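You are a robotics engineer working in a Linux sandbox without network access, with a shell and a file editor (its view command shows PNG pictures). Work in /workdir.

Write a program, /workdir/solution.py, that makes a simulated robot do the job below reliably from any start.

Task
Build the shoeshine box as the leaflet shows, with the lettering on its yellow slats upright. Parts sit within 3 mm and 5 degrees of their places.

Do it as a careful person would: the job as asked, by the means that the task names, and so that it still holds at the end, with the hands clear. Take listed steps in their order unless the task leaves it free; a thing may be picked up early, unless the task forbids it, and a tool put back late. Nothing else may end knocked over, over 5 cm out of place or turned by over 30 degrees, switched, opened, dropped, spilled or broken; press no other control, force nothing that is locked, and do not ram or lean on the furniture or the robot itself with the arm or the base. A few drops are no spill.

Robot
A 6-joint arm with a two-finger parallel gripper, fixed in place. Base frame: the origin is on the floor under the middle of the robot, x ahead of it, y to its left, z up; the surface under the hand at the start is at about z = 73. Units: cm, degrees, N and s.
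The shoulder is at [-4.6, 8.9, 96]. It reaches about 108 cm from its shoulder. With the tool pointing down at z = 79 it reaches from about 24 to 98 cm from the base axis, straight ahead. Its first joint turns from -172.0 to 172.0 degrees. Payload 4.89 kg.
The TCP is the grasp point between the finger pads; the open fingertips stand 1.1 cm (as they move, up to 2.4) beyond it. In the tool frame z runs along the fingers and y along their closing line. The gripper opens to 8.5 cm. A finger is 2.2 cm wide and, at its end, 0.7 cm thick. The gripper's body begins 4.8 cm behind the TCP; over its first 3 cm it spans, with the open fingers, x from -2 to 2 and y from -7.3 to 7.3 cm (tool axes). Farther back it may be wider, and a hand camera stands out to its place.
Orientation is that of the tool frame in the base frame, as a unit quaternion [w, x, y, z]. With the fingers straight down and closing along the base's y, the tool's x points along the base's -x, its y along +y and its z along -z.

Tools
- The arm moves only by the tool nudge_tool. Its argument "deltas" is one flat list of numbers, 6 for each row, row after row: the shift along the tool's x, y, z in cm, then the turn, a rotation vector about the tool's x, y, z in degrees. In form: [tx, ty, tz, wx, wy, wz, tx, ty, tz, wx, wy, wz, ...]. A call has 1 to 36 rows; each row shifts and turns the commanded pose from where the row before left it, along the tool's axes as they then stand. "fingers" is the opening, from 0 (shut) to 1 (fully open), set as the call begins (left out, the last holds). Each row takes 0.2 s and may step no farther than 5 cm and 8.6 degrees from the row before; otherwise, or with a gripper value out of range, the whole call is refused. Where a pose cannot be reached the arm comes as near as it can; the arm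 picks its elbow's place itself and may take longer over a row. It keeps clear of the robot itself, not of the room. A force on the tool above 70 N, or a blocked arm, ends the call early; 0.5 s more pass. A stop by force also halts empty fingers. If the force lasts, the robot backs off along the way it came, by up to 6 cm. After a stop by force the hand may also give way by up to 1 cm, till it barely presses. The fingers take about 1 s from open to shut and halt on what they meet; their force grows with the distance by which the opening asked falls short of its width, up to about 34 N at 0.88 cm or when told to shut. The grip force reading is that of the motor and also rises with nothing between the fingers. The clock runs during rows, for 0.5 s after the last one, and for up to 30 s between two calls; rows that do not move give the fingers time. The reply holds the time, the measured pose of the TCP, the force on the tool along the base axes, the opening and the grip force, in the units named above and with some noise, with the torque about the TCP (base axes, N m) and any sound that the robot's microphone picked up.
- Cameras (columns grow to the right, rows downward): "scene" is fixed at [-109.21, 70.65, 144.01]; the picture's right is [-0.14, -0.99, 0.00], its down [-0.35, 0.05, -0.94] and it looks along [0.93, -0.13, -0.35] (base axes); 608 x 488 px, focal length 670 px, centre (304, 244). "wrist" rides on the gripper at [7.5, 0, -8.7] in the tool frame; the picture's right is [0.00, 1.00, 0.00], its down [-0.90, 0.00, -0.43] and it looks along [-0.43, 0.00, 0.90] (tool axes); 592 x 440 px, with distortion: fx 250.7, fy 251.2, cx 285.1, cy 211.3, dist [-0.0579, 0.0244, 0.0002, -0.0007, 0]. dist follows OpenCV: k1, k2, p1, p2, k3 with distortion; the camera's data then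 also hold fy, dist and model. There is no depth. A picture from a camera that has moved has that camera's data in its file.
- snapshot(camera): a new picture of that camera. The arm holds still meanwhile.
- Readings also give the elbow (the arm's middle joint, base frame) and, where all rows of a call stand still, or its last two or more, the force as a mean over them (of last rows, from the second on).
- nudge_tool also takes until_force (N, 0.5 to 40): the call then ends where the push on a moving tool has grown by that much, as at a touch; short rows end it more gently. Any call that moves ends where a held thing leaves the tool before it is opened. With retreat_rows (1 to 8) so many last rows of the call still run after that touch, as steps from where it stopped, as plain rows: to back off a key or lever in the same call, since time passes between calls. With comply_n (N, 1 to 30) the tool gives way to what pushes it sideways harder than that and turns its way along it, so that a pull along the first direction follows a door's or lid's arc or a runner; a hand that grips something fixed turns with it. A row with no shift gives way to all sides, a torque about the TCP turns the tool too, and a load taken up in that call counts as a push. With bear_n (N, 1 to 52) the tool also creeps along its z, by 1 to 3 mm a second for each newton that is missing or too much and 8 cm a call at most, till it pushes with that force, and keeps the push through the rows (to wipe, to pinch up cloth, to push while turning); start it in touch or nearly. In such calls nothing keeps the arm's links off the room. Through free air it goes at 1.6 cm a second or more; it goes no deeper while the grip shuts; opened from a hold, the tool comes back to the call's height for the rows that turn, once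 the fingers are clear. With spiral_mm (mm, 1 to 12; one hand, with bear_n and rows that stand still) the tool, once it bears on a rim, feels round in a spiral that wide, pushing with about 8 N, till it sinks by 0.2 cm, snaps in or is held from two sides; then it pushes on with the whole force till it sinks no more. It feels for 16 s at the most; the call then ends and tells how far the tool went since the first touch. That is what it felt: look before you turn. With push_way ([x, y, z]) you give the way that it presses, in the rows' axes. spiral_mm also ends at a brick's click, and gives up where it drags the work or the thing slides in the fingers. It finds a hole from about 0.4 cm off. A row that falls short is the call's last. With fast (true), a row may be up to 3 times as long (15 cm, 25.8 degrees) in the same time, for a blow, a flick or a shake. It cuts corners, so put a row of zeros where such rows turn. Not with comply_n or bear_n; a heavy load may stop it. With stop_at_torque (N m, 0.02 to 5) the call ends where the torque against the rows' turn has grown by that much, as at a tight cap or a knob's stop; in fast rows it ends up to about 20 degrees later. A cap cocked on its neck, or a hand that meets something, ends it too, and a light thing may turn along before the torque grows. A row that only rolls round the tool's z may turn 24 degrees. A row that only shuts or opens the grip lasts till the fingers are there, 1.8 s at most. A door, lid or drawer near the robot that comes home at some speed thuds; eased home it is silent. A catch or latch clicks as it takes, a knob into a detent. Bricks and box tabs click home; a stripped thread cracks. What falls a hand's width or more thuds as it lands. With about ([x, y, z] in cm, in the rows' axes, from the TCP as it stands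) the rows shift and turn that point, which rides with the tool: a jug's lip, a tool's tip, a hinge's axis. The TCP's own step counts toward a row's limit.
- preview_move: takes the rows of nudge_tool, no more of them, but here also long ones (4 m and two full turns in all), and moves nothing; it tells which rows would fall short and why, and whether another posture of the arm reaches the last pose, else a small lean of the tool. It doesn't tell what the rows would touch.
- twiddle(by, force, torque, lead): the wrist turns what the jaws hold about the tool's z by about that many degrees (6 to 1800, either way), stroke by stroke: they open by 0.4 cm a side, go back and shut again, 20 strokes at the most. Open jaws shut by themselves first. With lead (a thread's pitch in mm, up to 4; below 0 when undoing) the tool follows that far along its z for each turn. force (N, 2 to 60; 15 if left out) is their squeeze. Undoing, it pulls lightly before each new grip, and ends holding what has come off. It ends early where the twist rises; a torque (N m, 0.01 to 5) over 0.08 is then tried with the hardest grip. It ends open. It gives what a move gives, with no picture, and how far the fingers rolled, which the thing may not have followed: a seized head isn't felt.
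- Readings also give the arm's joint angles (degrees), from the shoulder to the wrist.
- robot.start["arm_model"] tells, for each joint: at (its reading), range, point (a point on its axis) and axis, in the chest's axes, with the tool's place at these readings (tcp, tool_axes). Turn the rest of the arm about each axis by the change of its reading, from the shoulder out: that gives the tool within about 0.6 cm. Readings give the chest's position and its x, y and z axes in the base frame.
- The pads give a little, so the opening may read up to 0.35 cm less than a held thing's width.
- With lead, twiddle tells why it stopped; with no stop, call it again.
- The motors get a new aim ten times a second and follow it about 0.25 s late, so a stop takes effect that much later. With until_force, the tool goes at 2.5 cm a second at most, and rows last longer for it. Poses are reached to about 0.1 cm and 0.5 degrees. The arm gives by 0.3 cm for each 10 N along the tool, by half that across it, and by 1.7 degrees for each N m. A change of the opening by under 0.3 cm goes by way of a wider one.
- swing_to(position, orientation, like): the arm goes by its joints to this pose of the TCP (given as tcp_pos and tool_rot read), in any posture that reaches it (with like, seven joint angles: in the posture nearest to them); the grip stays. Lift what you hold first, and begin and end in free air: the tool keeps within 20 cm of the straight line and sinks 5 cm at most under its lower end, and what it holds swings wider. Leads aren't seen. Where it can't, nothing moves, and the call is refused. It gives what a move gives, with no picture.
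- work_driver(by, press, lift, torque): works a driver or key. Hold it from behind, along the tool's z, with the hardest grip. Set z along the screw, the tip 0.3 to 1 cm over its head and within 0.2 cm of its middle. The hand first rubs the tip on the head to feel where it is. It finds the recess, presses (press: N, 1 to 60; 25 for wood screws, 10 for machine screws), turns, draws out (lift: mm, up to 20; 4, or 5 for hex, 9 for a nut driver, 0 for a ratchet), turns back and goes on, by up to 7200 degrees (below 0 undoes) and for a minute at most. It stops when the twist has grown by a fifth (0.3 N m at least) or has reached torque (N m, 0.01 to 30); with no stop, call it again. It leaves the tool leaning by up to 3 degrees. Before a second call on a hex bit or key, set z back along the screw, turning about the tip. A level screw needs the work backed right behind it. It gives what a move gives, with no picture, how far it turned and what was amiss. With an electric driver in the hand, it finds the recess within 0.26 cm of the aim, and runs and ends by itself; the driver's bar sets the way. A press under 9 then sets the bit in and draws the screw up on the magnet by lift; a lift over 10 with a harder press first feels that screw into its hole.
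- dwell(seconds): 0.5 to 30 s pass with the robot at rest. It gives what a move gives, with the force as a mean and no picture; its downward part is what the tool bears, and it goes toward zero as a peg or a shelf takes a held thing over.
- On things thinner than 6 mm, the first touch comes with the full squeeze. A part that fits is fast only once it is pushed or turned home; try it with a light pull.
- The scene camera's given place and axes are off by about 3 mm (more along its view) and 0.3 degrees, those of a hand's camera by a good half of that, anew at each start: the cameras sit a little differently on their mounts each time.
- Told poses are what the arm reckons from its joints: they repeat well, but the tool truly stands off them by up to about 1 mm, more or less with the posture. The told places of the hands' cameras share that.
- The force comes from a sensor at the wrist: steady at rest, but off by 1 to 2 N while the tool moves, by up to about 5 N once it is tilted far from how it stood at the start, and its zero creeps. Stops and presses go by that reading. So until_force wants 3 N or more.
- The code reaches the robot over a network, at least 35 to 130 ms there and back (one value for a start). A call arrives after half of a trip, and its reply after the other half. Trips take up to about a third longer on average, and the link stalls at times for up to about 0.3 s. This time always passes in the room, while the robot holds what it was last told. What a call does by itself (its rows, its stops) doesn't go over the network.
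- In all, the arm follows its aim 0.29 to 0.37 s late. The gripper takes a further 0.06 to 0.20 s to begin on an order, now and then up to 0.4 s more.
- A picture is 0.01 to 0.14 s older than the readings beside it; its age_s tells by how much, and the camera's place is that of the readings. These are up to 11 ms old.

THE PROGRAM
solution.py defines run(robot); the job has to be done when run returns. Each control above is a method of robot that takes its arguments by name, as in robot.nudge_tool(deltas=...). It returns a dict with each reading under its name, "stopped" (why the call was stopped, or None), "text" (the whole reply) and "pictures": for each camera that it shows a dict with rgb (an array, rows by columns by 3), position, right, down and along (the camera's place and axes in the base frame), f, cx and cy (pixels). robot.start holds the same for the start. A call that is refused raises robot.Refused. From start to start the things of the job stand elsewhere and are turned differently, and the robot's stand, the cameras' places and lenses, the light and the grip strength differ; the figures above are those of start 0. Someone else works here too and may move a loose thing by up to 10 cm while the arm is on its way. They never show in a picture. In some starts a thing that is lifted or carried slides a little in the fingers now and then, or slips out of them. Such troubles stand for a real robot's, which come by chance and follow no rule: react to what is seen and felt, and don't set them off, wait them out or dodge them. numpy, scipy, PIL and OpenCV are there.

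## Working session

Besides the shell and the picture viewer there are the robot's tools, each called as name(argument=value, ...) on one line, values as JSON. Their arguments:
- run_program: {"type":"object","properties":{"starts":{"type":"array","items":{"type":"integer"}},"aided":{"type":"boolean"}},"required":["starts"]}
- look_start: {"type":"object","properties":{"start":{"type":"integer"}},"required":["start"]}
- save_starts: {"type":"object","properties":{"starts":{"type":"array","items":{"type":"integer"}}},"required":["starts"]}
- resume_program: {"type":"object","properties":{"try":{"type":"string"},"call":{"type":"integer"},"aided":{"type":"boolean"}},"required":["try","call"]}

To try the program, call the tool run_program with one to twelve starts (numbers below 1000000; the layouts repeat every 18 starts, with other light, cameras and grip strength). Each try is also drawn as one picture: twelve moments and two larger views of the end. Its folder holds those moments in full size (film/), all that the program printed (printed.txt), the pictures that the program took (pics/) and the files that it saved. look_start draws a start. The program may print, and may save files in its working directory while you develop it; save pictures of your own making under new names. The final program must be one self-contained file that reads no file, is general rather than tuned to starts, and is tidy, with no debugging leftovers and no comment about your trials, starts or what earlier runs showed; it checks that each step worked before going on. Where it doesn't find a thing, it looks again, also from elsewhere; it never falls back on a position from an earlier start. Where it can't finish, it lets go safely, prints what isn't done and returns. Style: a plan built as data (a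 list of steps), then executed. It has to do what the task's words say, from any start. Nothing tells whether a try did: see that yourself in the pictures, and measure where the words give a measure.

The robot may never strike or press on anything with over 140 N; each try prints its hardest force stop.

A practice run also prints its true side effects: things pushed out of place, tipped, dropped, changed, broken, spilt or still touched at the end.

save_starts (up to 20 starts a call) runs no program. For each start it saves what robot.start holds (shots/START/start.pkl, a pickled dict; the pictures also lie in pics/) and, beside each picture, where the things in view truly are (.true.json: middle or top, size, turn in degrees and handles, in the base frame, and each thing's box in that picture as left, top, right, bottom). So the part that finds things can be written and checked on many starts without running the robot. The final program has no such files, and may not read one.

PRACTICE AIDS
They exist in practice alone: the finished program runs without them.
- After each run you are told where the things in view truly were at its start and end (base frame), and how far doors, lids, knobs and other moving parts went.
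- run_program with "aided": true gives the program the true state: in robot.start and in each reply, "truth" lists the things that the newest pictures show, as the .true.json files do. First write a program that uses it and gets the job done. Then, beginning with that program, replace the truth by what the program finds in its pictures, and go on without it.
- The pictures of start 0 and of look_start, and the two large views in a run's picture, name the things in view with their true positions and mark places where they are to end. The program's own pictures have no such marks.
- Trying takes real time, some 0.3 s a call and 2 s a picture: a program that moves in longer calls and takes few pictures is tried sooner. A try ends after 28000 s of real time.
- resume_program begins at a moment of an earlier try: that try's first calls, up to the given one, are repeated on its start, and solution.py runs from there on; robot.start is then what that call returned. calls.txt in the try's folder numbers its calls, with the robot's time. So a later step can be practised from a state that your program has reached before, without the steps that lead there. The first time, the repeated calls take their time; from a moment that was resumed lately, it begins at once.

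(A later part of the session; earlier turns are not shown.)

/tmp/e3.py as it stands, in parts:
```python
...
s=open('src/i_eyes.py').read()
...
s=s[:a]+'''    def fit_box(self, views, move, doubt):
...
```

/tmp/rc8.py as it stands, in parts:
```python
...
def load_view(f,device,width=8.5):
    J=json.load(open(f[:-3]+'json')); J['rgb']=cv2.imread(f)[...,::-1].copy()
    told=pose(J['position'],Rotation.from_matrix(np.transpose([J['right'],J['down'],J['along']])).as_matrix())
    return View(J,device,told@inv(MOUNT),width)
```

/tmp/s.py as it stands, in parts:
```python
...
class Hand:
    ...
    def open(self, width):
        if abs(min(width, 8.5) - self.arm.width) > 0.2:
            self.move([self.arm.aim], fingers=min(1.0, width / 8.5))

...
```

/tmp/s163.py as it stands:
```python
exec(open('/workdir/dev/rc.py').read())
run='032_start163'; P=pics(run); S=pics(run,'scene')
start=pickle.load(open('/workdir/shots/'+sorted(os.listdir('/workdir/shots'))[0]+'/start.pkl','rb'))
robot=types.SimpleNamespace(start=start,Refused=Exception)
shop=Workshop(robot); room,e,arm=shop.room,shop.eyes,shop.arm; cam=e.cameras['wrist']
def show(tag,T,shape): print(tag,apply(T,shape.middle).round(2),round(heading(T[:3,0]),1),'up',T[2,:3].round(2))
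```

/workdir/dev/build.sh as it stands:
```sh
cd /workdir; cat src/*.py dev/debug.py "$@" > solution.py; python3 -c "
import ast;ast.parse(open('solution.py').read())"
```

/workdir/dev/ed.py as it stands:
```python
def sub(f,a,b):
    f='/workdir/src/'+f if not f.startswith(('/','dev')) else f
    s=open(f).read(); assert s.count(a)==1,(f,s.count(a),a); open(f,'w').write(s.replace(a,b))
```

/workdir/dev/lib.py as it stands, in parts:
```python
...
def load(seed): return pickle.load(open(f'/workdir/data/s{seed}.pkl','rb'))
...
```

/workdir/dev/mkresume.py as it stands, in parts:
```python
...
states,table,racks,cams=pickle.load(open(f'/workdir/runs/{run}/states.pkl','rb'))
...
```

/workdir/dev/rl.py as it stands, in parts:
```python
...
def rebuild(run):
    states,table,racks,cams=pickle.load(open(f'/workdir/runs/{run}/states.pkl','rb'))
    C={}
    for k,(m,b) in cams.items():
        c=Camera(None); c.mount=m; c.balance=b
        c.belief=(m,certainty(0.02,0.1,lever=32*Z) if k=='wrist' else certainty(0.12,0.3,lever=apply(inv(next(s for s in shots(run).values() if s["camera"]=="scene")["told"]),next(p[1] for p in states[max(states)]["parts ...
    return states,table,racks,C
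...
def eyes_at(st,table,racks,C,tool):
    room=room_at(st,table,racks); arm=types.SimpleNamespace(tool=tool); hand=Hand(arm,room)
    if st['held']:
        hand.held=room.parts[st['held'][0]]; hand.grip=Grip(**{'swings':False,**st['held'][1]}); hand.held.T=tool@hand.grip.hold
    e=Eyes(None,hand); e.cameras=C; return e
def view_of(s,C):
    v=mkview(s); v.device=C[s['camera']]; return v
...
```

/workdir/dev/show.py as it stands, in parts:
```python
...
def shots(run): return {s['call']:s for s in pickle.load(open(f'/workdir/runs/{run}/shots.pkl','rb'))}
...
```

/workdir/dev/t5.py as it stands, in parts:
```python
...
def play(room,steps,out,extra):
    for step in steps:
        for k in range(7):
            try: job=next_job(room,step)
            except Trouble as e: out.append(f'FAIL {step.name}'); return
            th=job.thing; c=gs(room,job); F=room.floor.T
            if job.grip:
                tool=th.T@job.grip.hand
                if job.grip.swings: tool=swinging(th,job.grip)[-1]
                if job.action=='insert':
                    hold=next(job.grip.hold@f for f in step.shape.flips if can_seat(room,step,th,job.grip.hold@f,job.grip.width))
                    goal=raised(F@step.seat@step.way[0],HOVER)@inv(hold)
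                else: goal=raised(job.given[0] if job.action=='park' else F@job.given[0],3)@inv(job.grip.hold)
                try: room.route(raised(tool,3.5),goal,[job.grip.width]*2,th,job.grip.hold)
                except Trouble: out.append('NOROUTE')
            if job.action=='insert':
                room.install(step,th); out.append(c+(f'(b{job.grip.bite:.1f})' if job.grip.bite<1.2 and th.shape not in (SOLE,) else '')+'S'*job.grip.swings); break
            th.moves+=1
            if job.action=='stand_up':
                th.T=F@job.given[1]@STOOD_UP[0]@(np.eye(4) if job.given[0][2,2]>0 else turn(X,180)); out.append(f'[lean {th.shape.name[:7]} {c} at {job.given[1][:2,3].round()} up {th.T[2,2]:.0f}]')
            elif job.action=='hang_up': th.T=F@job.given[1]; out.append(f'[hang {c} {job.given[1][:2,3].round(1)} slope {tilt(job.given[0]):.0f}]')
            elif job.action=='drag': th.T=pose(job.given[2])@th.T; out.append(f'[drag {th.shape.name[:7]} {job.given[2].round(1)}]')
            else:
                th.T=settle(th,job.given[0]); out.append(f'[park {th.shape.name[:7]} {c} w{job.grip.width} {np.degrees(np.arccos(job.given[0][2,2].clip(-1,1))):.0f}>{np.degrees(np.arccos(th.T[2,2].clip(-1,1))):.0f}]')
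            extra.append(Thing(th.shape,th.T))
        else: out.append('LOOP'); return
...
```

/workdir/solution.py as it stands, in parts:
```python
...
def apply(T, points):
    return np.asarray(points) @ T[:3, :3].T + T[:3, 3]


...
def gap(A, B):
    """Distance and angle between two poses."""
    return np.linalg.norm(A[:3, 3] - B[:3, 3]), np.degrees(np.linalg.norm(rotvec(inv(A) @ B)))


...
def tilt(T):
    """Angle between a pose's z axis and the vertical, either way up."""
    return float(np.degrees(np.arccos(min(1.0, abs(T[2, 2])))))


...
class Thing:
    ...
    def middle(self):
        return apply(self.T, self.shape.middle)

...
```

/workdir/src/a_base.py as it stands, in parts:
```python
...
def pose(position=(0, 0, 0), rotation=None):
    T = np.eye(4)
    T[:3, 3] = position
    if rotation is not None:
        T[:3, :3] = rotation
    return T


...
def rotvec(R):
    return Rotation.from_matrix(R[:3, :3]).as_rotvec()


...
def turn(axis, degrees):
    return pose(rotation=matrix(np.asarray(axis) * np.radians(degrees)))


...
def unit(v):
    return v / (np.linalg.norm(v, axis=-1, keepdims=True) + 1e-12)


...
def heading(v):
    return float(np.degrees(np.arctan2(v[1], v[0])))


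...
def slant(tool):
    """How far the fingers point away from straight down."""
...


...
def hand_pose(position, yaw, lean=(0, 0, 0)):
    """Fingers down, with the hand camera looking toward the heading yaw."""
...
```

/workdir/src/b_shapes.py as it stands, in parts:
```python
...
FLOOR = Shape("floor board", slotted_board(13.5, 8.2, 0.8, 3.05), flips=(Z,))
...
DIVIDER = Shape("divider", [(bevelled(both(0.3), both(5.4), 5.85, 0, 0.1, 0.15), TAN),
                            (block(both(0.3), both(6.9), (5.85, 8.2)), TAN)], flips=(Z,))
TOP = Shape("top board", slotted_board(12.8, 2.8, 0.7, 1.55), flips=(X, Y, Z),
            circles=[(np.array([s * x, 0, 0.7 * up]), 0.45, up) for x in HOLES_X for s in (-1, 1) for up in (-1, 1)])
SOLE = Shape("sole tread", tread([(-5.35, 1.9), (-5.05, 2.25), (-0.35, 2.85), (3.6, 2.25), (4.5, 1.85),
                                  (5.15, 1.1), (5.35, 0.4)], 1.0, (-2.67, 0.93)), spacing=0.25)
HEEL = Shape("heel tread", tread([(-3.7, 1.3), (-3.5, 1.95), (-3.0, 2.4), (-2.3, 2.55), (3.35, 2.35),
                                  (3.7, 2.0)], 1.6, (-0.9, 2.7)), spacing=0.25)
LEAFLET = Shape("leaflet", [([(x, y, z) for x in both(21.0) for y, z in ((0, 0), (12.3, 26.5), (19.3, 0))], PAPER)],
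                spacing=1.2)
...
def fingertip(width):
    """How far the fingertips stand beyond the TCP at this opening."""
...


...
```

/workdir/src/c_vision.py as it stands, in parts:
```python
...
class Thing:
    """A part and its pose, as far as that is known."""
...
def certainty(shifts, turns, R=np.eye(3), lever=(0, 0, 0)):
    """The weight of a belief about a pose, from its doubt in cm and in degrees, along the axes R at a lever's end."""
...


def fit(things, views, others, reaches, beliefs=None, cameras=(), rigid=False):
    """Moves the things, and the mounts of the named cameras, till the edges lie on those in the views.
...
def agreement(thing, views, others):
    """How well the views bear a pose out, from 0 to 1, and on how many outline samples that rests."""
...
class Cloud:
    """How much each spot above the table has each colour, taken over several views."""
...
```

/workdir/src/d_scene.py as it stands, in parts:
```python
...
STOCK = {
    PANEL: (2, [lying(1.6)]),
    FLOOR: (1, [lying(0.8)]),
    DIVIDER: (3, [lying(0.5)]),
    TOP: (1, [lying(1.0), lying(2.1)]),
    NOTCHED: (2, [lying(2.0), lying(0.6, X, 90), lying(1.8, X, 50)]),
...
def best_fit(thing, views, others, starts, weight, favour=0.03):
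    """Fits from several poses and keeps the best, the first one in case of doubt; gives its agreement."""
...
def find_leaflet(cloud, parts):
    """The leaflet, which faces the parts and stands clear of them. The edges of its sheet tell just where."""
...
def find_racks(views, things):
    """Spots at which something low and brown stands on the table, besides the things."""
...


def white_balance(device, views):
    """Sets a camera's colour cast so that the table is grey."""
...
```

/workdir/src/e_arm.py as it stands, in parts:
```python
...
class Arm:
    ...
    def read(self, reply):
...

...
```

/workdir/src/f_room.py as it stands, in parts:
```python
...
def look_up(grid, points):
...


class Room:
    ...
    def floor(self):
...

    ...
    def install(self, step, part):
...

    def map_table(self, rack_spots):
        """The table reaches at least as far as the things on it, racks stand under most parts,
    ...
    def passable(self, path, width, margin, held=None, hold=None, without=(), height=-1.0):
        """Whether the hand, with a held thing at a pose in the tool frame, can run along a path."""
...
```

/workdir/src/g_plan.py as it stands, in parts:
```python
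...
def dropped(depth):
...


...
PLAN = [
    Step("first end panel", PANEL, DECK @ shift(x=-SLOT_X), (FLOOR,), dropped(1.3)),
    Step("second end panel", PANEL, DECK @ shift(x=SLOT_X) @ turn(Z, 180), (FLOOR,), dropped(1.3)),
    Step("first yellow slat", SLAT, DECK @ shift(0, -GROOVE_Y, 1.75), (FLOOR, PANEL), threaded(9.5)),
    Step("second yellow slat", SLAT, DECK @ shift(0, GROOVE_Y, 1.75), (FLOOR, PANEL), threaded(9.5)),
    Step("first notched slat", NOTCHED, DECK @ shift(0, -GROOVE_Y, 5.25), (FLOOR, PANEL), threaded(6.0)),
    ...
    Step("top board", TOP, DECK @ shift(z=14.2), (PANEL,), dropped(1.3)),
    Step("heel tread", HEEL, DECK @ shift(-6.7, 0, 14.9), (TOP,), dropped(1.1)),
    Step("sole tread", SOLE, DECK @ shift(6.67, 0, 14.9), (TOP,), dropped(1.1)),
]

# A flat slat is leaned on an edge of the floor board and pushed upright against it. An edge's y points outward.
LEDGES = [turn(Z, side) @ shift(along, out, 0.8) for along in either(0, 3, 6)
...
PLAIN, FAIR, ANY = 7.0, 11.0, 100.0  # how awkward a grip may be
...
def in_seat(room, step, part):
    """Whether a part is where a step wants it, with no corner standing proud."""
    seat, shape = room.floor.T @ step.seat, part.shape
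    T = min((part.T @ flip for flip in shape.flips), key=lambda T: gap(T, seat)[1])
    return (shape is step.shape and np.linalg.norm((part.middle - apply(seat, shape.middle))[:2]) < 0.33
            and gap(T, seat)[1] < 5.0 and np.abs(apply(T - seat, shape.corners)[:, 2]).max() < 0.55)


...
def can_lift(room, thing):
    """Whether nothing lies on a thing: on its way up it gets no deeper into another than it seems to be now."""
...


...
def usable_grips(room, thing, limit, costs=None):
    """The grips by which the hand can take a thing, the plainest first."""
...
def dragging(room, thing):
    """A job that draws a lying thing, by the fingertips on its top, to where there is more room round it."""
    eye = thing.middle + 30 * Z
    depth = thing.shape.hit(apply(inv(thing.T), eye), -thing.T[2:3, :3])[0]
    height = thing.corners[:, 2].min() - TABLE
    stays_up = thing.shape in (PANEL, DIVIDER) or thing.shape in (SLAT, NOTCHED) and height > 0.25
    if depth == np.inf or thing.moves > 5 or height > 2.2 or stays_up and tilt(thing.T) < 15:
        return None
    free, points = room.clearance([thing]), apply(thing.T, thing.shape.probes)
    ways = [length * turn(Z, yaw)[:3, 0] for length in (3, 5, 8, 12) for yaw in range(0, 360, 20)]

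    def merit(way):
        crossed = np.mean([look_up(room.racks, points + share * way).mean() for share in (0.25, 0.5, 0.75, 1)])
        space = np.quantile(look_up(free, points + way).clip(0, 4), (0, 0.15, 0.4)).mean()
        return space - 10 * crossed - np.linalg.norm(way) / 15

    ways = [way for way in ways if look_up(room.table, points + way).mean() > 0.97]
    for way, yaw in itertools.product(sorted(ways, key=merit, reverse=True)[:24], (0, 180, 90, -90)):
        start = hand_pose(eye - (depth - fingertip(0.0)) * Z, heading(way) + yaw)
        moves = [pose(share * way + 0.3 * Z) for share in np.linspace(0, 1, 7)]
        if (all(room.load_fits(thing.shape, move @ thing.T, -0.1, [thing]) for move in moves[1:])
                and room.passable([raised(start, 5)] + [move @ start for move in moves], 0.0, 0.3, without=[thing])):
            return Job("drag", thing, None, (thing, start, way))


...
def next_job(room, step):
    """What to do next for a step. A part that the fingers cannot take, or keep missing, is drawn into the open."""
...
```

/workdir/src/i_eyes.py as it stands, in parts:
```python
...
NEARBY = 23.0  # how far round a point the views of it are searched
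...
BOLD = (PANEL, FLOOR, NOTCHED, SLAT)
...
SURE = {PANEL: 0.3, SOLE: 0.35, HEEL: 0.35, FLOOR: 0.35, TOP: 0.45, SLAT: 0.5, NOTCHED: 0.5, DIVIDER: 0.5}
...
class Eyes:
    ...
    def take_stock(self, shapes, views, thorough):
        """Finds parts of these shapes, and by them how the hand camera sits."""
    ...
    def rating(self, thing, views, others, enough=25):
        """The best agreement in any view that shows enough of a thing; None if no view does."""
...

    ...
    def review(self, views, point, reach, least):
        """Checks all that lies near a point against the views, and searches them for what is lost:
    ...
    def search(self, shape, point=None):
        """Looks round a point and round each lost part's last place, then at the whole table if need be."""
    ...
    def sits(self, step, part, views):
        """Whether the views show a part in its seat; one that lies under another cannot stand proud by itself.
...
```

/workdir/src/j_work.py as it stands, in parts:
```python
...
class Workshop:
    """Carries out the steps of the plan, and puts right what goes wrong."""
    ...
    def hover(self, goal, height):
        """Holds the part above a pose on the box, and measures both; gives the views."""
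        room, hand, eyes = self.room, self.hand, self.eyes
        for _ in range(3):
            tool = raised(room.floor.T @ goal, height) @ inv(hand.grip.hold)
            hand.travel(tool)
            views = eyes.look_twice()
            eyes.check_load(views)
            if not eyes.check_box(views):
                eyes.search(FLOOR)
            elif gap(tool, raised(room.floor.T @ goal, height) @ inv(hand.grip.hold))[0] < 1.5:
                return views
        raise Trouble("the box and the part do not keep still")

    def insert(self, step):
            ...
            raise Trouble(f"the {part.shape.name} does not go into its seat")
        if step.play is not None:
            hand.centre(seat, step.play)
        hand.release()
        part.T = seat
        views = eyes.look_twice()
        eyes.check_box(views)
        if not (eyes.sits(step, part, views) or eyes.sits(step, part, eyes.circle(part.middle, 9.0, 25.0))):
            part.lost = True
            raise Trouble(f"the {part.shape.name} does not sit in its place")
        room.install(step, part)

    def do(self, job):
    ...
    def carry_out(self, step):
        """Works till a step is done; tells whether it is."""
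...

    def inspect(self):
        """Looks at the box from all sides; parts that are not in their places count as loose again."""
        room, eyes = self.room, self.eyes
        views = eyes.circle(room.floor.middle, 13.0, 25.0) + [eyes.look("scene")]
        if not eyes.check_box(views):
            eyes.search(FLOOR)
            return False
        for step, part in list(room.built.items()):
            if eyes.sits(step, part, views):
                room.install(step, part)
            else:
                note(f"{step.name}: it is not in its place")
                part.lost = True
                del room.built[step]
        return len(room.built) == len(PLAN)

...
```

View /workdir/v/a.png

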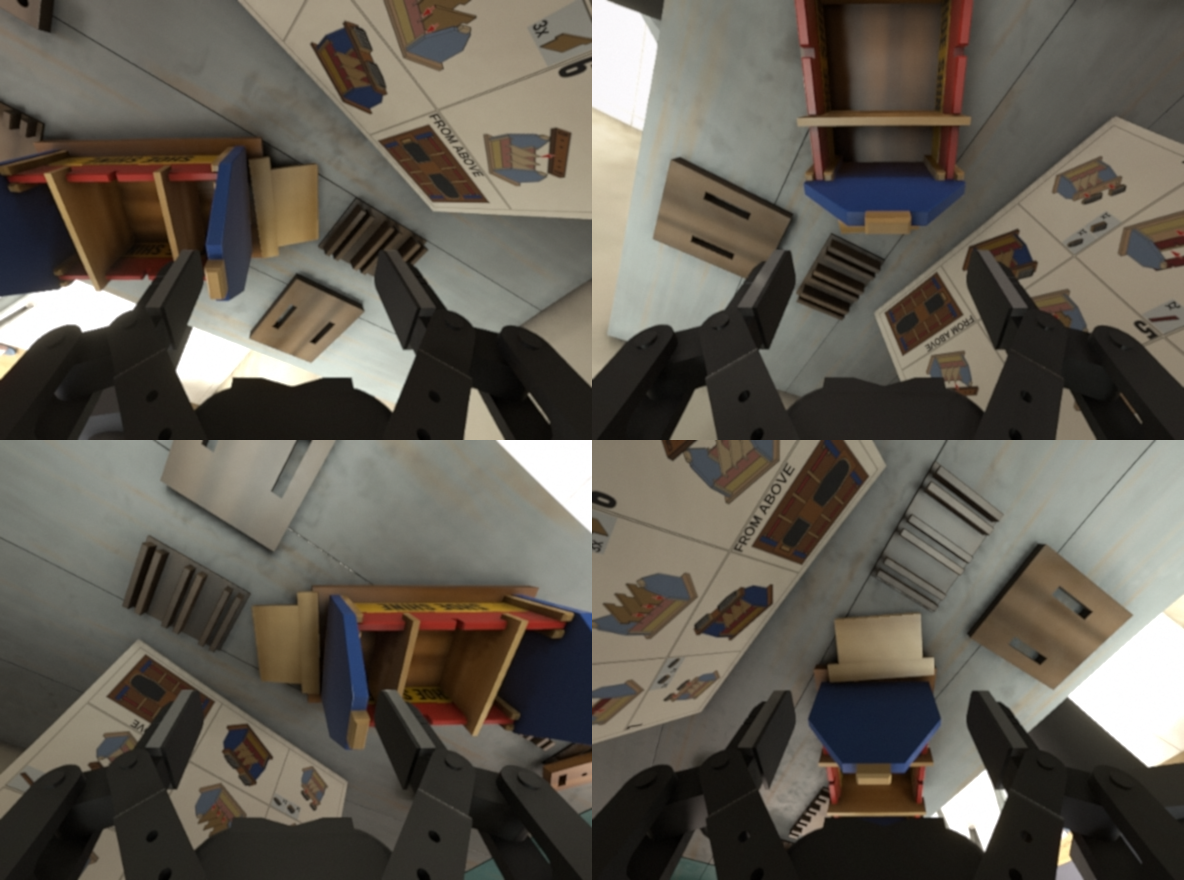

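```bash
cd /workdir && cat dev/mkresume.py; grep -n -A4 '^def hand_pose' src/*.py; tail -n 32 runs/032_start163/calls.txt | head -12 | tr '\n' ';'; cat >> /tmp/s163.py <<'E'
if not os.path.exists('/tmp/s163.pkl'):
    first=min(k for k in S if k>0); views=[load_view(P[k],cam) for k in sorted(P) if 0<k<first][:11]
    white_balance(cam,views); e.take_stock(BOLD,views,False)
    room.leaflet=find_leaflet(Cloud(views),room.things); e.take_stock(STOCK,views,False)
    cam.belief=cam.mount,certainty(0.02,0.1,lever=32*Z); room.map_table(find_racks(views,room.things))
    if (room.floor.T[:3,0]@[1,0,0])>0: room.floor.T=room.floor.T@turn(Z,180)
    for st in PLAN[:8]: room.install(st,next(q for q in room.loose if q.shape is st.shape))
    d=next(q for q in room.loose if q.shape is DIVIDER); d.lost=True
    vs=[load_view(P[k],cam) for k in (419,421,423,425)]; e.review(vs,np.array([51,43,74.]),NEARBY,0.45)
    pickle.dump(([(p.T,p.lost) for p in room.parts],room.leaflet.T,room.table,room.racks,cam.mount,cam.balance,{s.name:room.parts.index(p) for s,p in room.built.items()}),open('/tmp/s163.pkl','wb'))
parts,L,room.table,room.racks,cam.mount,cam.balance,built=pickle.load(open('/tmp/s163.pkl','rb'))
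for p,(T,lost) in zip(room.parts,parts): p.T,p.lost=T,lost
room.leaflet=Thing(LEAFLET,L); room.built={s:room.parts[built[s.name]] for s in PLAN if s.name in built}
d=next(q for q in room.loose if q.shape is DIVIDER); show('divider',d.T,DIVIDER)
E
cat > /tmp/t6.py <<'E'
exec(open('/tmp/s163.py').read())
print('drag',dragging(room,d),'lift',can_lift(room,d),len(list(usable_grips(room,d,ANY))))
top=d.middle+0.3*Z; out=unit((d.middle-room.floor.middle)*[1,1,0])
for lean in (0,10,20,30,40):
    print(lean,[room.passable([pose(top)@turn(np.cross(Z,out),lean)@hand_pose((fingertip(0.0)+0.3)*Z,heading(out)+yaw)],0.0,0.3,without=[d]) for yaw in range(0,360,45)])
E
python3 /tmp/t6.py; sed -n '/def map_table/,/def [a-z_]*(self/p' src/f_room.py
```

```text
# mkresume.py RUN CALL -> dev/resume.py: a harness that starts from the believed state of the first picture at/after CALL
import sys,pickle,base64,zlib
run,call=sys.argv[1],int(sys.argv[2])
states,table,racks,cams=pickle.load(open(f'/workdir/runs/{run}/states.pkl','rb'))
st=states[min(k for k in states if k>=call)]
start=pickle.load(open(f'/workdir/shots/{int(run.split("start")[1])%18}/start.pkl','rb'))
start={k:v for k,v in start.items() if k not in('pictures','truth')}
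import json,numpy as np
blob=base64.b64encode(zlib.compress(json.dumps((st,np.uint8(table),np.uint8(racks),cams,start),default=lambda a:a.tolist()).encode())).decode()
open('/workdir/dev/resume.py','w').write('''

import base64, zlib, types, json
_st, _table, _racks, _cams, _start = json.loads(zlib.decompress(base64.b64decode("%s")))
_arm_init = Arm.__init__


def _init(self, robot):
    _arm_init(self, types.SimpleNamespace(start=_start))
    self.robot = robot
    self.read(robot.start if "tcp_pos" in robot.start else robot.dwell(seconds=0.5))
    self.aim = self.tool.copy()


def _survey(self):
    room = self.room
    for p, (n, T, lost, moves, doubts) in zip(room.parts, _st["parts"]):
        p.T, p.lost, p.moves, p.doubts = np.array(T), lost, moves, doubts
    room.leaflet = Thing(LEAFLET, np.array(_st["leaflet"]))
    room.built = {s: room.parts[_st["built"][s.name]] for s in PLAN if s.name in _st["built"]}
    room.map_table([])
    room.table, room.racks = np.array(_table, bool), np.array(_racks, bool)
    room.indoors |= ndimage.distance_transform_edt(~room.table) * CELL < 15
    for k, (m, b) in _cams.items():
        c = self.cameras[k]
        c.mount, c.balance = np.array(m), np.array(b)
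        c.belief = c.mount, certainty(0.02, 0.1, lever=32 * Z) if k == "wrist" else certainty(0.12, 0.3, lever=[0, 0, 160])


Arm.__init__, Eyes.survey = _init, _survey
'''%blob)
src/a_base.py:98:def hand_pose(position, yaw, lean=(0, 0, 0)):
src/a_base.py-99-    """Fingers down, with the hand camera looking toward the heading yaw."""
src/a_base.py-100-    return pose(position, matrix(lean)) @ turn(Z, yaw) @ DOWN
383 728.1 s nudge_tool;384 728.2 s snapshot;385 728.3 s snapshot;386 732.1 s nudge_tool;387 735.2 s nudge_tool;388 737.1 s nudge_tool;389 737.1 s snapshot;390 741.5 s nudge_tool;391 741.5 s snapshot;392 745.9 s nudge_tool;393 745.9 s snapshot;394 750.3 s nudge_tool;divider [51.28 43.   74.29] 165.9 up [-0.98 -0.02  0.22]
drag None lift True 0
0 [False, False, False, False, False, False, False, False]
10 [False, True, False, True, True, False, False, True]
20 [False, True, True, True, True, False, True, True]
30 [True, True, True, True, True, True, True, True]
40 [True, True, True, True, True, True, True, True]
    def map_table(self, rack_spots):
        """The table reaches at least as far as the things on it, racks stand under most parts,
        and there may be walls a little way beyond them."""
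        self.table = covered([np.vstack([thing.corners for thing in self.things])], 2.0)
        front = block(self.arm.base[0] + np.array([0, 30]), self.arm.base[1] + np.array([0, 30]), [0])
        self.indoors = covered([np.vstack([front] + [thing.middle if thing.shape is LEAFLET else thing.corners
                                                     for thing in self.things])], 19.0)
        racked = [part.middle + 0.7 * (part.corners - part.middle) for part in self.loose
                  if part.shape not in (SLAT, NOTCHED) and tilt(part.T) < 18
                  and part.T[2, 3] > TABLE + 0.9 * (part.shape is TOP)]
        self.racks = covered([spot[None] for spot in rack_spots] + racked, 0.5)

    def clearance(self, without):
```

```bash
cd /workdir && python3 - <<'E'
exec(open('dev/ed.py').read())
sub('g_plan.py','''    """A job that draws a lying thing, by the fingertips on its top, to where there is more room round it."""
''','''    """A job that draws a lying thing, by the fingertips on its top, to where there is more room round it.
    The hand leans away from the box if it has no room upright."""
''')
sub('g_plan.py','''    ways = [way for way in ways if look_up(room.table, points + way).mean() > 0.97]
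    for way, yaw in itertools.product(sorted(ways, key=merit, reverse=True)[:24], (0, 180, 90, -90)):
        start = hand_pose(eye - (depth - fingertip(0.0)) * Z, heading(way) + yaw)
''','''    ways = sorted((way for way in ways if look_up(room.table, points + way).mean() > 0.97), key=merit, reverse=True)
    hinge = unit(np.cross(Z, thing.middle - room.floor.middle))
    for lean, way, yaw in itertools.product((0, 15, 30), ways[:24], (0, 180, 90, -90)):
        tips = pose(eye - (depth - np.sin(np.radians(lean))) * Z) @ turn(hinge, lean)
        start = tips @ hand_pose(fingertip(0.0) * Z, heading(way) + yaw)
''')
E
cat > /tmp/t6.py <<'E'
exec(open('/tmp/s163.py').read())
t=time.time(); job=next_job(room,PLAN[8]); print(job.action,job.given[2].round(1),round(slant(job.given[1])),f'{time.time()-t:.0f}s')
sc=e.cameras['scene']; v=load_view(S[min(k for k in S if k>0)],sc); white_balance(sc,[v])
old=[Thing(p.shape,p.T) for p in room.parts if p.shape in (FLOOR,TOP,SOLE,HEEL)]
fit(old,[v],old,(12,9,6,4,3,2,1.5),{p:(p.T,certainty(0.02,0.1)) for p in old},[sc]); print(sc.mount[:3,3],np.degrees(rotvec(sc.mount)))
st=dict(parts=[(p.shape.name,p.T,p.lost,0,0) for p in room.parts],leaflet=room.leaflet.T,built=built)
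pickle.dump(({0:st},room.table,room.racks,{k:(c.mount,c.balance) for k,c in e.cameras.items()}),open(f'/workdir/runs/{run}/states.pkl','wb'))
E
python3 /tmp/t6.py && python3 dev/mkresume.py 032_start163 0 && sh dev/build.sh dev/resume.py; tail -n 3 runs/032_start163/calls.txt
```

```text
divider [51.28 43.   74.29] 165.9 up [-0.98 -0.02  0.22]
drag [3.8 3.2 0. ] 15 5s
[-0.29 -0.01  0.25] [-0.05 -0.32 -0.05]
412 809.5 s nudge_tool
413 809.6 s snapshot
414 825.9 s nudge_tool
```

resume_program(try="032_start163", call=414)

```text
start 163: the program ran to its end; ended at 1865 s after 438 calls; force stops 0; side effects: none; picture: runs/033_start163/film.png
truly, at the start (base frame, cm): floor board middle [35.4, 47.4, 73.8], turned 166.0 degrees; end panel middle [46.4, 23.9, 81.4], turned -45.0 degrees; end panel middle [51.7, 18.6, 81.4], turned -45.0 degrees; yellow slat middle [19.1, 56.2, 75.2], turned 45.0 degrees; notched slat middle [12.7, 62.5, 75.2], turned 45.0 degrees; yellow slat middle [15.9, 59.4, 75.2], turned 45.0 degrees; notched slat middle [9.5, 65.7, 75.2], turned 45.0 degrees; divider middle [58.3, 37.5, 77.6], turned -45.0 degrees; divider middle [61.7, 34.1, 77.6], turned -45.0 degrees; divider middle [65.1, 30.7, 77.6], turned -45.0 degrees; top board middle [0.5, 76.5, 74.6], turned 9.0 degrees; sole tread middle [31.4, 78.4, 74.3], turned 70.0 degrees; heel tread middle [21.7, 85.7, 74.5], turned 168.0 degrees; leaflet middle [66.7, 60.3, 86.3], turned -57.0 degrees
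truly, at the end (base frame, cm): floor board middle [35.4, 47.4, 73.8], turned 166.0 degrees; end panel middle [45.7, 45.0, 81.4], turned 166.0 degrees; end panel middle [25.1, 49.9, 81.4], turned -14.0 degrees; yellow slat middle [36.8, 53.3, 76.3], turned 166.0 degrees; notched slat middle [36.9, 53.2, 79.8], turned 166.0 degrees; divider middle [40.3, 46.2, 78.7], turned -14.0 degrees; divider middle [35.4, 47.4, 78.7], turned -14.0 degrees; divider middle [30.4, 48.7, 78.7], turned -14.0 degrees; top board middle [35.4, 47.4, 88.8], turned 167.0 degrees; sole tread middle [28.9, 49.0, 89.6], turned 166.0 degrees; heel tread middle [41.9, 45.9, 89.9], turned 166.0 degrees; leaflet middle [66.7, 60.3, 86.3], turned -57.0 degrees
third divider: the divider is not where it was
second divider: it is not in its place
second divider: no part can be taken to its seat
second divider: there is no clear way
second divider: there is no clear way
second divider: there is no clear way
second divider: the divider is not where it was
second divider: no part can be taken to its seat
second divider: no part can be taken to its seat
Not done: second divider
```

```bash
cd /workdir; grep -vE '^\[[0-9]+\]   (load|closed|press)' runs/033_start163/log.txt | cut -c1-200 | head -70; sed -n '/    def sits/,/    def [a-z_]*(self/p' src/i_eyes.py
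```

```text
[0] third divider JOB drag divider [51.3 43.  74.3] tilt 77 [3.83 3.21 0.  ] 5s
[4]   confirm divider [(0.84, 93)] [ 0.04 -0.05 -0.06] [ 0.6 -0.2 -0. ]
[6] STOP  stopped in row 15: the force on the tool changed b [51.97, 42.69, 76.86] [1.1, 0.9, 1.1]
[18]   found divider [52.  43.5 74.2] 167 up [-0.98  0.    0.22] 0.86
[18] third divider JOB drag divider [52.  43.5 74.2] tilt 77 [3.83 3.21 0.  ] 1s
[22]   confirm divider [(0.87, 94)] [ 0.04 -0.02 -0.06] [ 0.5 -0.7 -0. ]
[24] STOP  stopped in row 14: the force on the tool changed b [52.59, 43.2, 76.78] [1.4, 0.5, 0.8]
[37]   found divider [52.1 43.6 74.1] 167 up [-0.98  0.    0.22] 0.86
[37] third divider JOB park divider [52.1 43.6 74.1] tilt 77 cost 7.8 w 2.35 3.6 slant 31 2s
[40]   confirm divider [(0.83, 112)] [ 0.06 -0.09 -0.03] [ 0.9 -0.  -0.4]
[43]   confirm divider [(0.77, 79)] [0.02 0.09 0.03] [-0.9  0.   0.1]
[50]   set_down
[62] STOP  stopped in row 11: the force on the tool changed b [43.39, 72.8, 75.74] [1.0, 0.4, 0.6]
[66]   confirm divider [(0.51, 84)] [ 0.1  -0.06 -0.09] [-0.2 -0.3 -0.1]
[66] third divider JOB park divider [40.6 65.9 74.6] tilt 70 cost 15.0 w 0.6 5.0 slant 40 2s
[70]   confirm divider [(0.48, 112)] [-0.15 -0.11 -0.02] [ 0.8 -0.3 -0.9]
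[70] NOTE third divider: the divider is not where it was
[70]   let_go
[79]   found divider [40.7 65.8 73.3] -60 up [-1.    0.   -0.01] 0.89
[79] third divider JOB drag divider [40.7 65.8 73.3] tilt 90 [ 2.3  -1.93  0.  ] 1s
[83]   confirm divider [(0.87, 99)] [-0.01 -0.03  0.07] [ 0.5  0.2 -0.1]
[85] STOP  stopped in row 10: the force on the tool changed b [40.64, 65.8, 75.99] [0.6, 0.8, 0.0]
[97]   found divider [42.4 64.4 73.4] -41 up [-1. -0. -0.] 0.89
[97] third divider JOB hang_up divider [42.4 64.4 73.4] tilt 90 cost 1.6 w 2.35 4.4 slant 0 0s
[100]   confirm divider [(0.84, 103)] [-0.02 -0.    0.02] [ 0.7  0.4 -0.1]
[103]   confirm divider [(0.91, 80)] [ 0.    0.01 -0.04] [-0.1  0.2  0. ]
[114]   set_down
[121]   confirm divider [(0.34, 94)] [-0.17 -0.07  0.09] [-0.8 -0.  -0.5]
[121] third divider JOB insert divider [33.1 47.9 79.9] tilt 1 cost 0.8 w 0.6 2.6 slant 1 0s
[125]   confirm divider [(0.78, 97)] [-0.29  0.08  0.02] [-0.2 -0.6 -0.2]
[128]   confirm divider [(0.68, 82)] [-0.01  0.    0.01] [ 0.  -0.  -0.1]
[130] STOP  stopped in row 5: the force on the tool changed by [32.63, 48.13, 85.16] [1.1, 0.5, 0.5]
[147] STOP  stopped in row 3: the force on the tool changed by [35.41, 47.3, 84.81] [0.8, 1.0, 1.0]
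[157]   sits third divider True [(0.74, 82), (0.68, 27)] [-0.03 -0.04  0.06] [ 0.2  0.  -0.4]
[157] top board JOB insert top board [ 0.5 76.5 74.5] tilt 4 cost 0.0 w 5.6 7.6 slant 4 0s
[163]   confirm top board [(0.9, 201)] [-0.02  0.01  0.07] [ 0.  -0.3  0. ]
[166]   confirm top board [(0.9, 179)] [-0.    0.    0.01] [0.  0.1 0. ]
[193]   sits top board True [(0.83, 167), (0.91, 188)] [ 0.03 -0.01  0.07] [ 0.5  0.1 -0.1]
[193] heel tread JOB insert heel tread [21.6 85.7 74.5] tilt 27 cost 2.4 w 7.4 8.5 slant 3 0s
[198]   confirm heel tread [(0.78, 135)] [ 0.06 -0.05  0.16] [-0.1  0.1 -0.2]
[200]   confirm heel tread [(0.7, 132)] [-0.01 -0.03 -0.  ] [ 0.1 -0.1  0.2]
[225]   sits heel tread True [(0.66, 132), (0.64, 126)] [ 0.08 -0.07  0.03] [ 0.   1.  -0.1]
[225] sole tread JOB insert sole tread [31.5 78.5 74.2] tilt 4 cost 0.8 w 5.7 7.7 slant 4 0s
[229]   confirm sole tread [(0.65, 215)] [-0.07 -0.06  0.05] [0.  0.1 0.1]
[232]   confirm sole tread [(0.67, 215)] [0.01 0.02 0.05] [0.2 0.1 0.3]
[258]   sits sole tread True [(0.67, 204), (0.65, 132)] [0.14 0.04 0.02] [ 0.4  0.6 -0.4]
[258]   inspect
[269]   sits first end panel True [(0.71, 109), (0.55, 83), (0.65, 93), (0.48, 66), (0.7, 70)] [-0.07  0.02 -0.01] [ 0.   0.1 -0.1]
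[269]   sits second end panel True [(0.53, 95), (0.28, 66), (0.81, 105), (0.4, 83), (0.67, 86)] [ 0.   -0.04 -0.01] [ 0.  -0.2  0.1]
[269]   sits first yellow slat True [(0.04, 25), (0.02, 32), (0.0, 0), (0.81, 48), (0.84, 37)] [-0.   -0.02 -0.  ] [ 0. -0. -0.]
[269]   sits second yellow slat True [(0.0, 0), (0.59, 48), (0.01, 25), (0.05, 30), (0.0, 0)] [0.02 0.08 0.  ] [-0. -0.  0.]
[269]   sits first notched slat True [(0.69, 77), (0.1, 36), (0.05, 16), (0.83, 102), (0.4, 65)] [-0.03 -0.08  0.  ] [-0. -0. -0.]
[269]   sits second notched slat True [(0.31, 15), (0.85, 103), (0.66, 76), (0.02, 37), (0.0, 0)] [-0.    0.02  0.01] [-0.  -0.   0.1]
[269]   sits first divider True [(0.6, 46), (0.87, 62), (0.59, 36), (0.64, 59), (0.69, 25)] [-0.03 -0.05  0.04] [ 0.3  0.6 -0.1]
[269]   sits second divider False [(0.64, 35), (0.65, 60), (0.62, 44), (0.7, 61), (0.56, 19)] [-0.29  0.01  0.02] [ 1.5  6.6 -0.5]
[269] NOTE second divider: it is not in its place
[269]   sits third divider True [(0.64, 38), (0.7, 60), (0.47, 50), (0.7, 59), (0.58, 27)] [-0.07 -0.08  0.05] [ 0.1  0.2 -0.3]
[269]   sits top board True [(0.8, 105), (0.78, 53), (0.77, 99), (0.84, 56), (0.88, 109)] [-0.   -0.   -0.01] [ 0.1 -0.  -0. ]
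[269]   sits heel tread True [(0.56, 122), (0.6, 79), (0.34, 37), (0.56, 59), (0.63, 126)] [0.05 0.03 0.02] [ 1.   1.6 -1.2]
[269]   sits sole tread True [(0.47, 30), (0.55, 36), (0.68, 111), (0.59, 77), (0.6, 91)] [ 0.04  0.05 -0.05] [-0.2 -0.1 -0.2]
[280]   found divider [31.1 42.  76.1] 77 up [ 0.2  -0.01  0.98] 0.57
[280] NOTE second divider: no part can be taken to its seat
[280]   let_go
[290]   box 0.46 [-0.    0.01 -0.01] [  -0.1   -0.2 -179.9]
[316]   found divider [30.3 48.6 78.8] 166 up [0.12 0.   0.99] 0.73
[316] second divider JOB insert divider [30.3 48.6 78.8] tilt 7 cost 3.9 w 0.6 2.6 slant 25 0s
[319]   confirm divider [(0.83, 77)] [ 0.   -0.08 -0.  ] [ 0.5 -0.1  0. ]
[322]   confirm divider [(0.82, 82)] [-0.01 -0.01  0.01] [-0.  -0.1 -0.1]
[329] NOTE second divider: there is no clear way
[329]   let_go
    def sits(self, step, part, views):
        """Whether the views show a part in its seat; one that lies under another cannot stand proud by itself.
        The part gets the pose at which they show it."""
        room, seat = self.room, self.room.floor.T @ step.seat
        part.T, starts = seat, [raised(seat, up) for up in (0, 0.7, 1.4)]
        views = [view for view in views if agreement(part, [view], room.things)[1] > 12] or [self.look()]
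        above = [room.built[later] for later in PLAN[PLAN.index(step) + 1:] if later in room.built]
        if any(other.distance(apply(starts[1], part.shape.skin)).min() < -0.15 for other in above):
            best_fit(part, views, room.things, [seat], certainty((0.1, 0.1, 0.02), 0.2))
        else:
            best_fit(part, views, room.things, starts, certainty(0.2, 2.0), 0.08)
        return in_seat(room, step, part) and (self.rating(part, views, room.things, 15) or 0.0) > 0.8 * SURE[part.shape]
```

```bash
cd /workdir && grep -E 'JOB|NOTE|found|cpu' runs/033_start163/log.txt | tail -n 16 | cut -c1-130; cat > /tmp/t7.py <<'E'
import sys; sys.argv=['x','lib']
exec(open('/workdir/dev/rl.py').read())
run='033_start163'; S=shots(run); states,table,racks,C=rebuild(run); step=PLAN[7]; tiles=[]
for c in sorted(S):
    if c>160 or S[c]['camera']!='wrist': continue
    e=eyes_at(states[c],table,racks,C,S[c]['tool']); room=e.room; part=room.built[step]; v=view_of(S[c],C)
    if agreement(part,[v],room.things)[1]<30: continue
    seat=room.floor.T@step.seat; q=best_fit(part,[v],room.things,[seat],certainty(0.2,2.0),0.08)
    print(c,round(q,2),agreement(part,[v],room.things)[1],(inv(seat)@part.T)[:3,3].round(2),np.degrees(rotvec(inv(seat)@part.T)).round(1))
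E
timeout 200 python3 /tmp/t7.py
```

```text
[280] NOTE second divider: no part can be taken to its seat
[316]   found divider [30.3 48.6 78.8] 166 up [0.12 0.   0.99] 0.73
[316] second divider JOB insert divider [30.3 48.6 78.8] tilt 7 cost 3.9 w 0.6 2.6 slant 25 0s
[329] NOTE second divider: there is no clear way
[348] second divider JOB insert divider [30.4 48.7 78.7] tilt 6 cost 3.9 w 0.6 2.6 slant 25 0s
[360] NOTE second divider: there is no clear way
[377] second divider JOB insert divider [30.4 48.8 78.7] tilt 7 cost 4.2 w 0.6 2.6 slant 25 0s
[390] NOTE second divider: there is no clear way
[408] second divider JOB insert divider [30.4 48.8 78.8] tilt 5 cost 4.2 w 0.6 2.6 slant 25 0s
[411] NOTE second divider: the divider is not where it was
[428]   found divider [41.8 52.8 76.1] 76 up [-0.13  0.    0.99] 0.66
[428] NOTE second divider: no part can be taken to its seat
[437]   found divider [32.  47.1 82.2] -103 up [-0.23 -0.53 -0.82] 0.36
[437] NOTE second divider: no part can be taken to its seat
[438] NOTE Not done: second divider
[438] cpu 600 pictures 138
14 0.3 89 [0.12 0.11 0.09] [-0.6 -1.7 -0.9]
18 0.56 70 [ 0.03 -0.04  0.01] [-0.7 -0.4 -0.3]
33 0.33 85 [0.13 0.08 0.09] [-0.4 -1.5 -0.7]
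37 0.48 75 [0.08 0.01 0.07] [-0.2 -0.8  0.2]
40 0.62 54 [ 0.06 -0.02  0.02] [-0.2 -0.7 -0.2]
43 0.59 48 [ 0.02  0.06 -0.  ] [-1.1 -0.1 -1.5]
49 0.58 53 [ 0.14 -0.01  0.04] [-0.3 -1.9 -0.5]
73 0.43 56 [ 0.05 -0.02  0.04] [-0.4 -0.5  0.1]
75 0.35 105 [0.16 0.02 0.06] [-0.2 -1.5 -0.1]
77 0.82 95 [ 0.26 -0.    0.08] [ 0.1 -1.8 -0.1]
93 0.83 85 [-0.01  0.07  0.05] [ 0.2  0.  -0.4]
95 0.38 93 [ 0.07 -0.18  0.05] [-1.1 -0.2 -1. ]
121 0.76 42 [ 0.01  0.1  -0.08] [ 0.2 -1.  -0.2]
125 0.82 92 [0.47 0.   0.04] [-0.  -4.3 -0.1]
128 0.8 57 [0.51 0.02 0.06] [-0.2 -4.8 -0.3]
135 0.83 66 [0.48 0.02 0.05] [ 0.1 -4.4 -0.3]
139 0.79 92 [0.69 0.04 0.09] [ 0.3 -6.  -0.3]
152 0.45 67 [ 0.3  -0.12 -0.03] [-1.1 -3.2 -0.9]
156 0.8 85 [0.67 0.02 0.11] [ 0.3 -6.3 -0.3]
```

```bash
cd /workdir && python3 - <<'E'
import re,glob,numpy as np
A={2:[],5:[]}
for f in glob.glob('runs/02[35]_*/log.txt')+glob.glob('runs/030_*/log.txt'):
    for l in open(f):
        m=re.search(r'sits \w+ divider (\w+) (\[.*\)\]) \[(.*)\] \[(.*)\]',l)
        if m: A[2 if m[2].count('(')<=2 else 5].append(np.linalg.norm(np.array(m[4].split(),float)))
for k,v in A.items(): print(k,'views',len(v),np.round(np.quantile(v,[.5,.9,.97,1]),1))
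E
python3 - <<'E'
exec(open('dev/ed.py').read())
sub('g_plan.py','''dropped(1.1)),
]
''','''dropped(1.1)),
]
# Each stage has its steps, and those that are inspected after it: the dividers, before the top board shuts them in.
STAGES = [(PLAN[:9], PLAN[6:9]), (PLAN, PLAN)]
''')
sub('g_plan.py','''            and gap(T, seat)[1] < 5.0 and np.abs(apply(T - seat, shape.corners)[:, 2]).max() < 0.55)
''','''            and gap(T, seat)[1] < (3.5 if shape is DIVIDER else 5.0)
            and np.abs(apply(T - seat, shape.corners)[:, 2]).max() < 0.55)
''')
sub('j_work.py','''    def inspect(self):
        """Looks at the box from all sides; parts that are not in their places count as loose again."""
''','''    def inspect(self, steps):
        """Looks at the box from all sides; parts of these steps that are out of place count as loose again."""
''')
sub('j_work.py','''        for step, part in list(room.built.items()):
            if eyes.sits(step, part, views):
''','''        for step in steps:
            if eyes.sits(step, part := room.built[step], views):
''')
sub('j_work.py','''                part.lost = True
                del room.built[step]
        return len(room.built) == len(PLAN)
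''','''                part.lost = (eyes.rating(part, views, room.things, 15) or 0.0) < SURE[part.shape]
                del room.built[step]
        return all(step in room.built for step in steps)

    def finish(self, steps, inspected):
        """Carries out steps, and again those that an inspection finds wanting; tells whether the work can go on."""
        for _ in range(3):
            if not all(self.carry_out(step) for step in steps):
                return False
            if self.inspect(inspected):
                break
        return True
''')
sub('j_work.py','''        for _ in range(3):
            if not all(shop.carry_out(step) for step in PLAN) or shop.inspect():
                break
''','''        for steps, inspected in STAGES:
            if not shop.finish(steps, inspected):
                break
''')
E
awk 'length>120' src/*.py | wc -l; sed -n '/    def rating/,/    def [a-z_]*(self/p' src/i_eyes.py; grep -n '^SURE' -A1 src/*.py; cat src/*.py > solution.py
cat > /tmp/t8.py <<'E'
import sys; sys.argv=['x','lib']
exec(open('/workdir/dev/rl.py').read())
run='033_start163'; S=shots(run); states,table,racks,C=rebuild(run)
start=pickle.load(open('/workdir/shots/1/start.pkl','rb'))
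shop=Workshop(types.SimpleNamespace(start=start,Refused=Exception))
c=min(k for k in states if k>157); e=eyes_at(states[c],table,racks,C,S[c]['tool']); e.room.arm=shop.arm; e.room.map_table([]); e.room.table,e.room.racks=table,racks
shop.room,shop.eyes=e.room,e
e.circle=lambda *a:[view_of(S[k],C) for k in (125,139,156)]; e.look=lambda *a:view_of(S[157],C)
print(len(e.room.built),shop.inspect(STAGES[0][1]),[s.name for s in PLAN if s not in e.room.built],[p.lost for p in e.room.loose])
job=next_job(e.room,PLAN[7]); print(job.action,job.thing.middle.round(1),round(tilt(job.thing.T),1),job.grip.width,round(slant(job.thing.T@job.grip.hand)))
E
timeout 200 python3 /tmp/t8.py
```

```text
2 views 81 [0.4 0.6 0.8 2.6]
5 views 82 [0.4 0.7 2.  2.5]
0
    def rating(self, thing, views, others, enough=25):
        """The best agreement in any view that shows enough of a thing; None if no view does."""
        return max((value for value, count in (agreement(thing, [view], others) for view in views) if count >= enough),
                   default=None)

    def confirm(self, thing, views, doubt=0.15):
src/i_eyes.py:17:SURE = {PANEL: 0.3, SOLE: 0.35, HEEL: 0.35, FLOOR: 0.35, TOP: 0.45, SLAT: 0.5, NOTCHED: 0.5, DIVIDER: 0.5}
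src/i_eyes.py-18-
second divider: it is not in its place
9 False ['second divider', 'top board', 'heel tread', 'sole tread'] [np.False_, False, False, False]
insert [30.4 48.7 78.8] 6.3 0.6 13
```

```bash
cd /workdir && cp -r src old/src_034 && cat src/*.py > solution.py && md5sum solution.py
grep -c -E 'pickle|truth|open\(' solution.py
```

```text
3ab60b9b1964bdf28c65e13b6f64bfa6  solution.py
0
```

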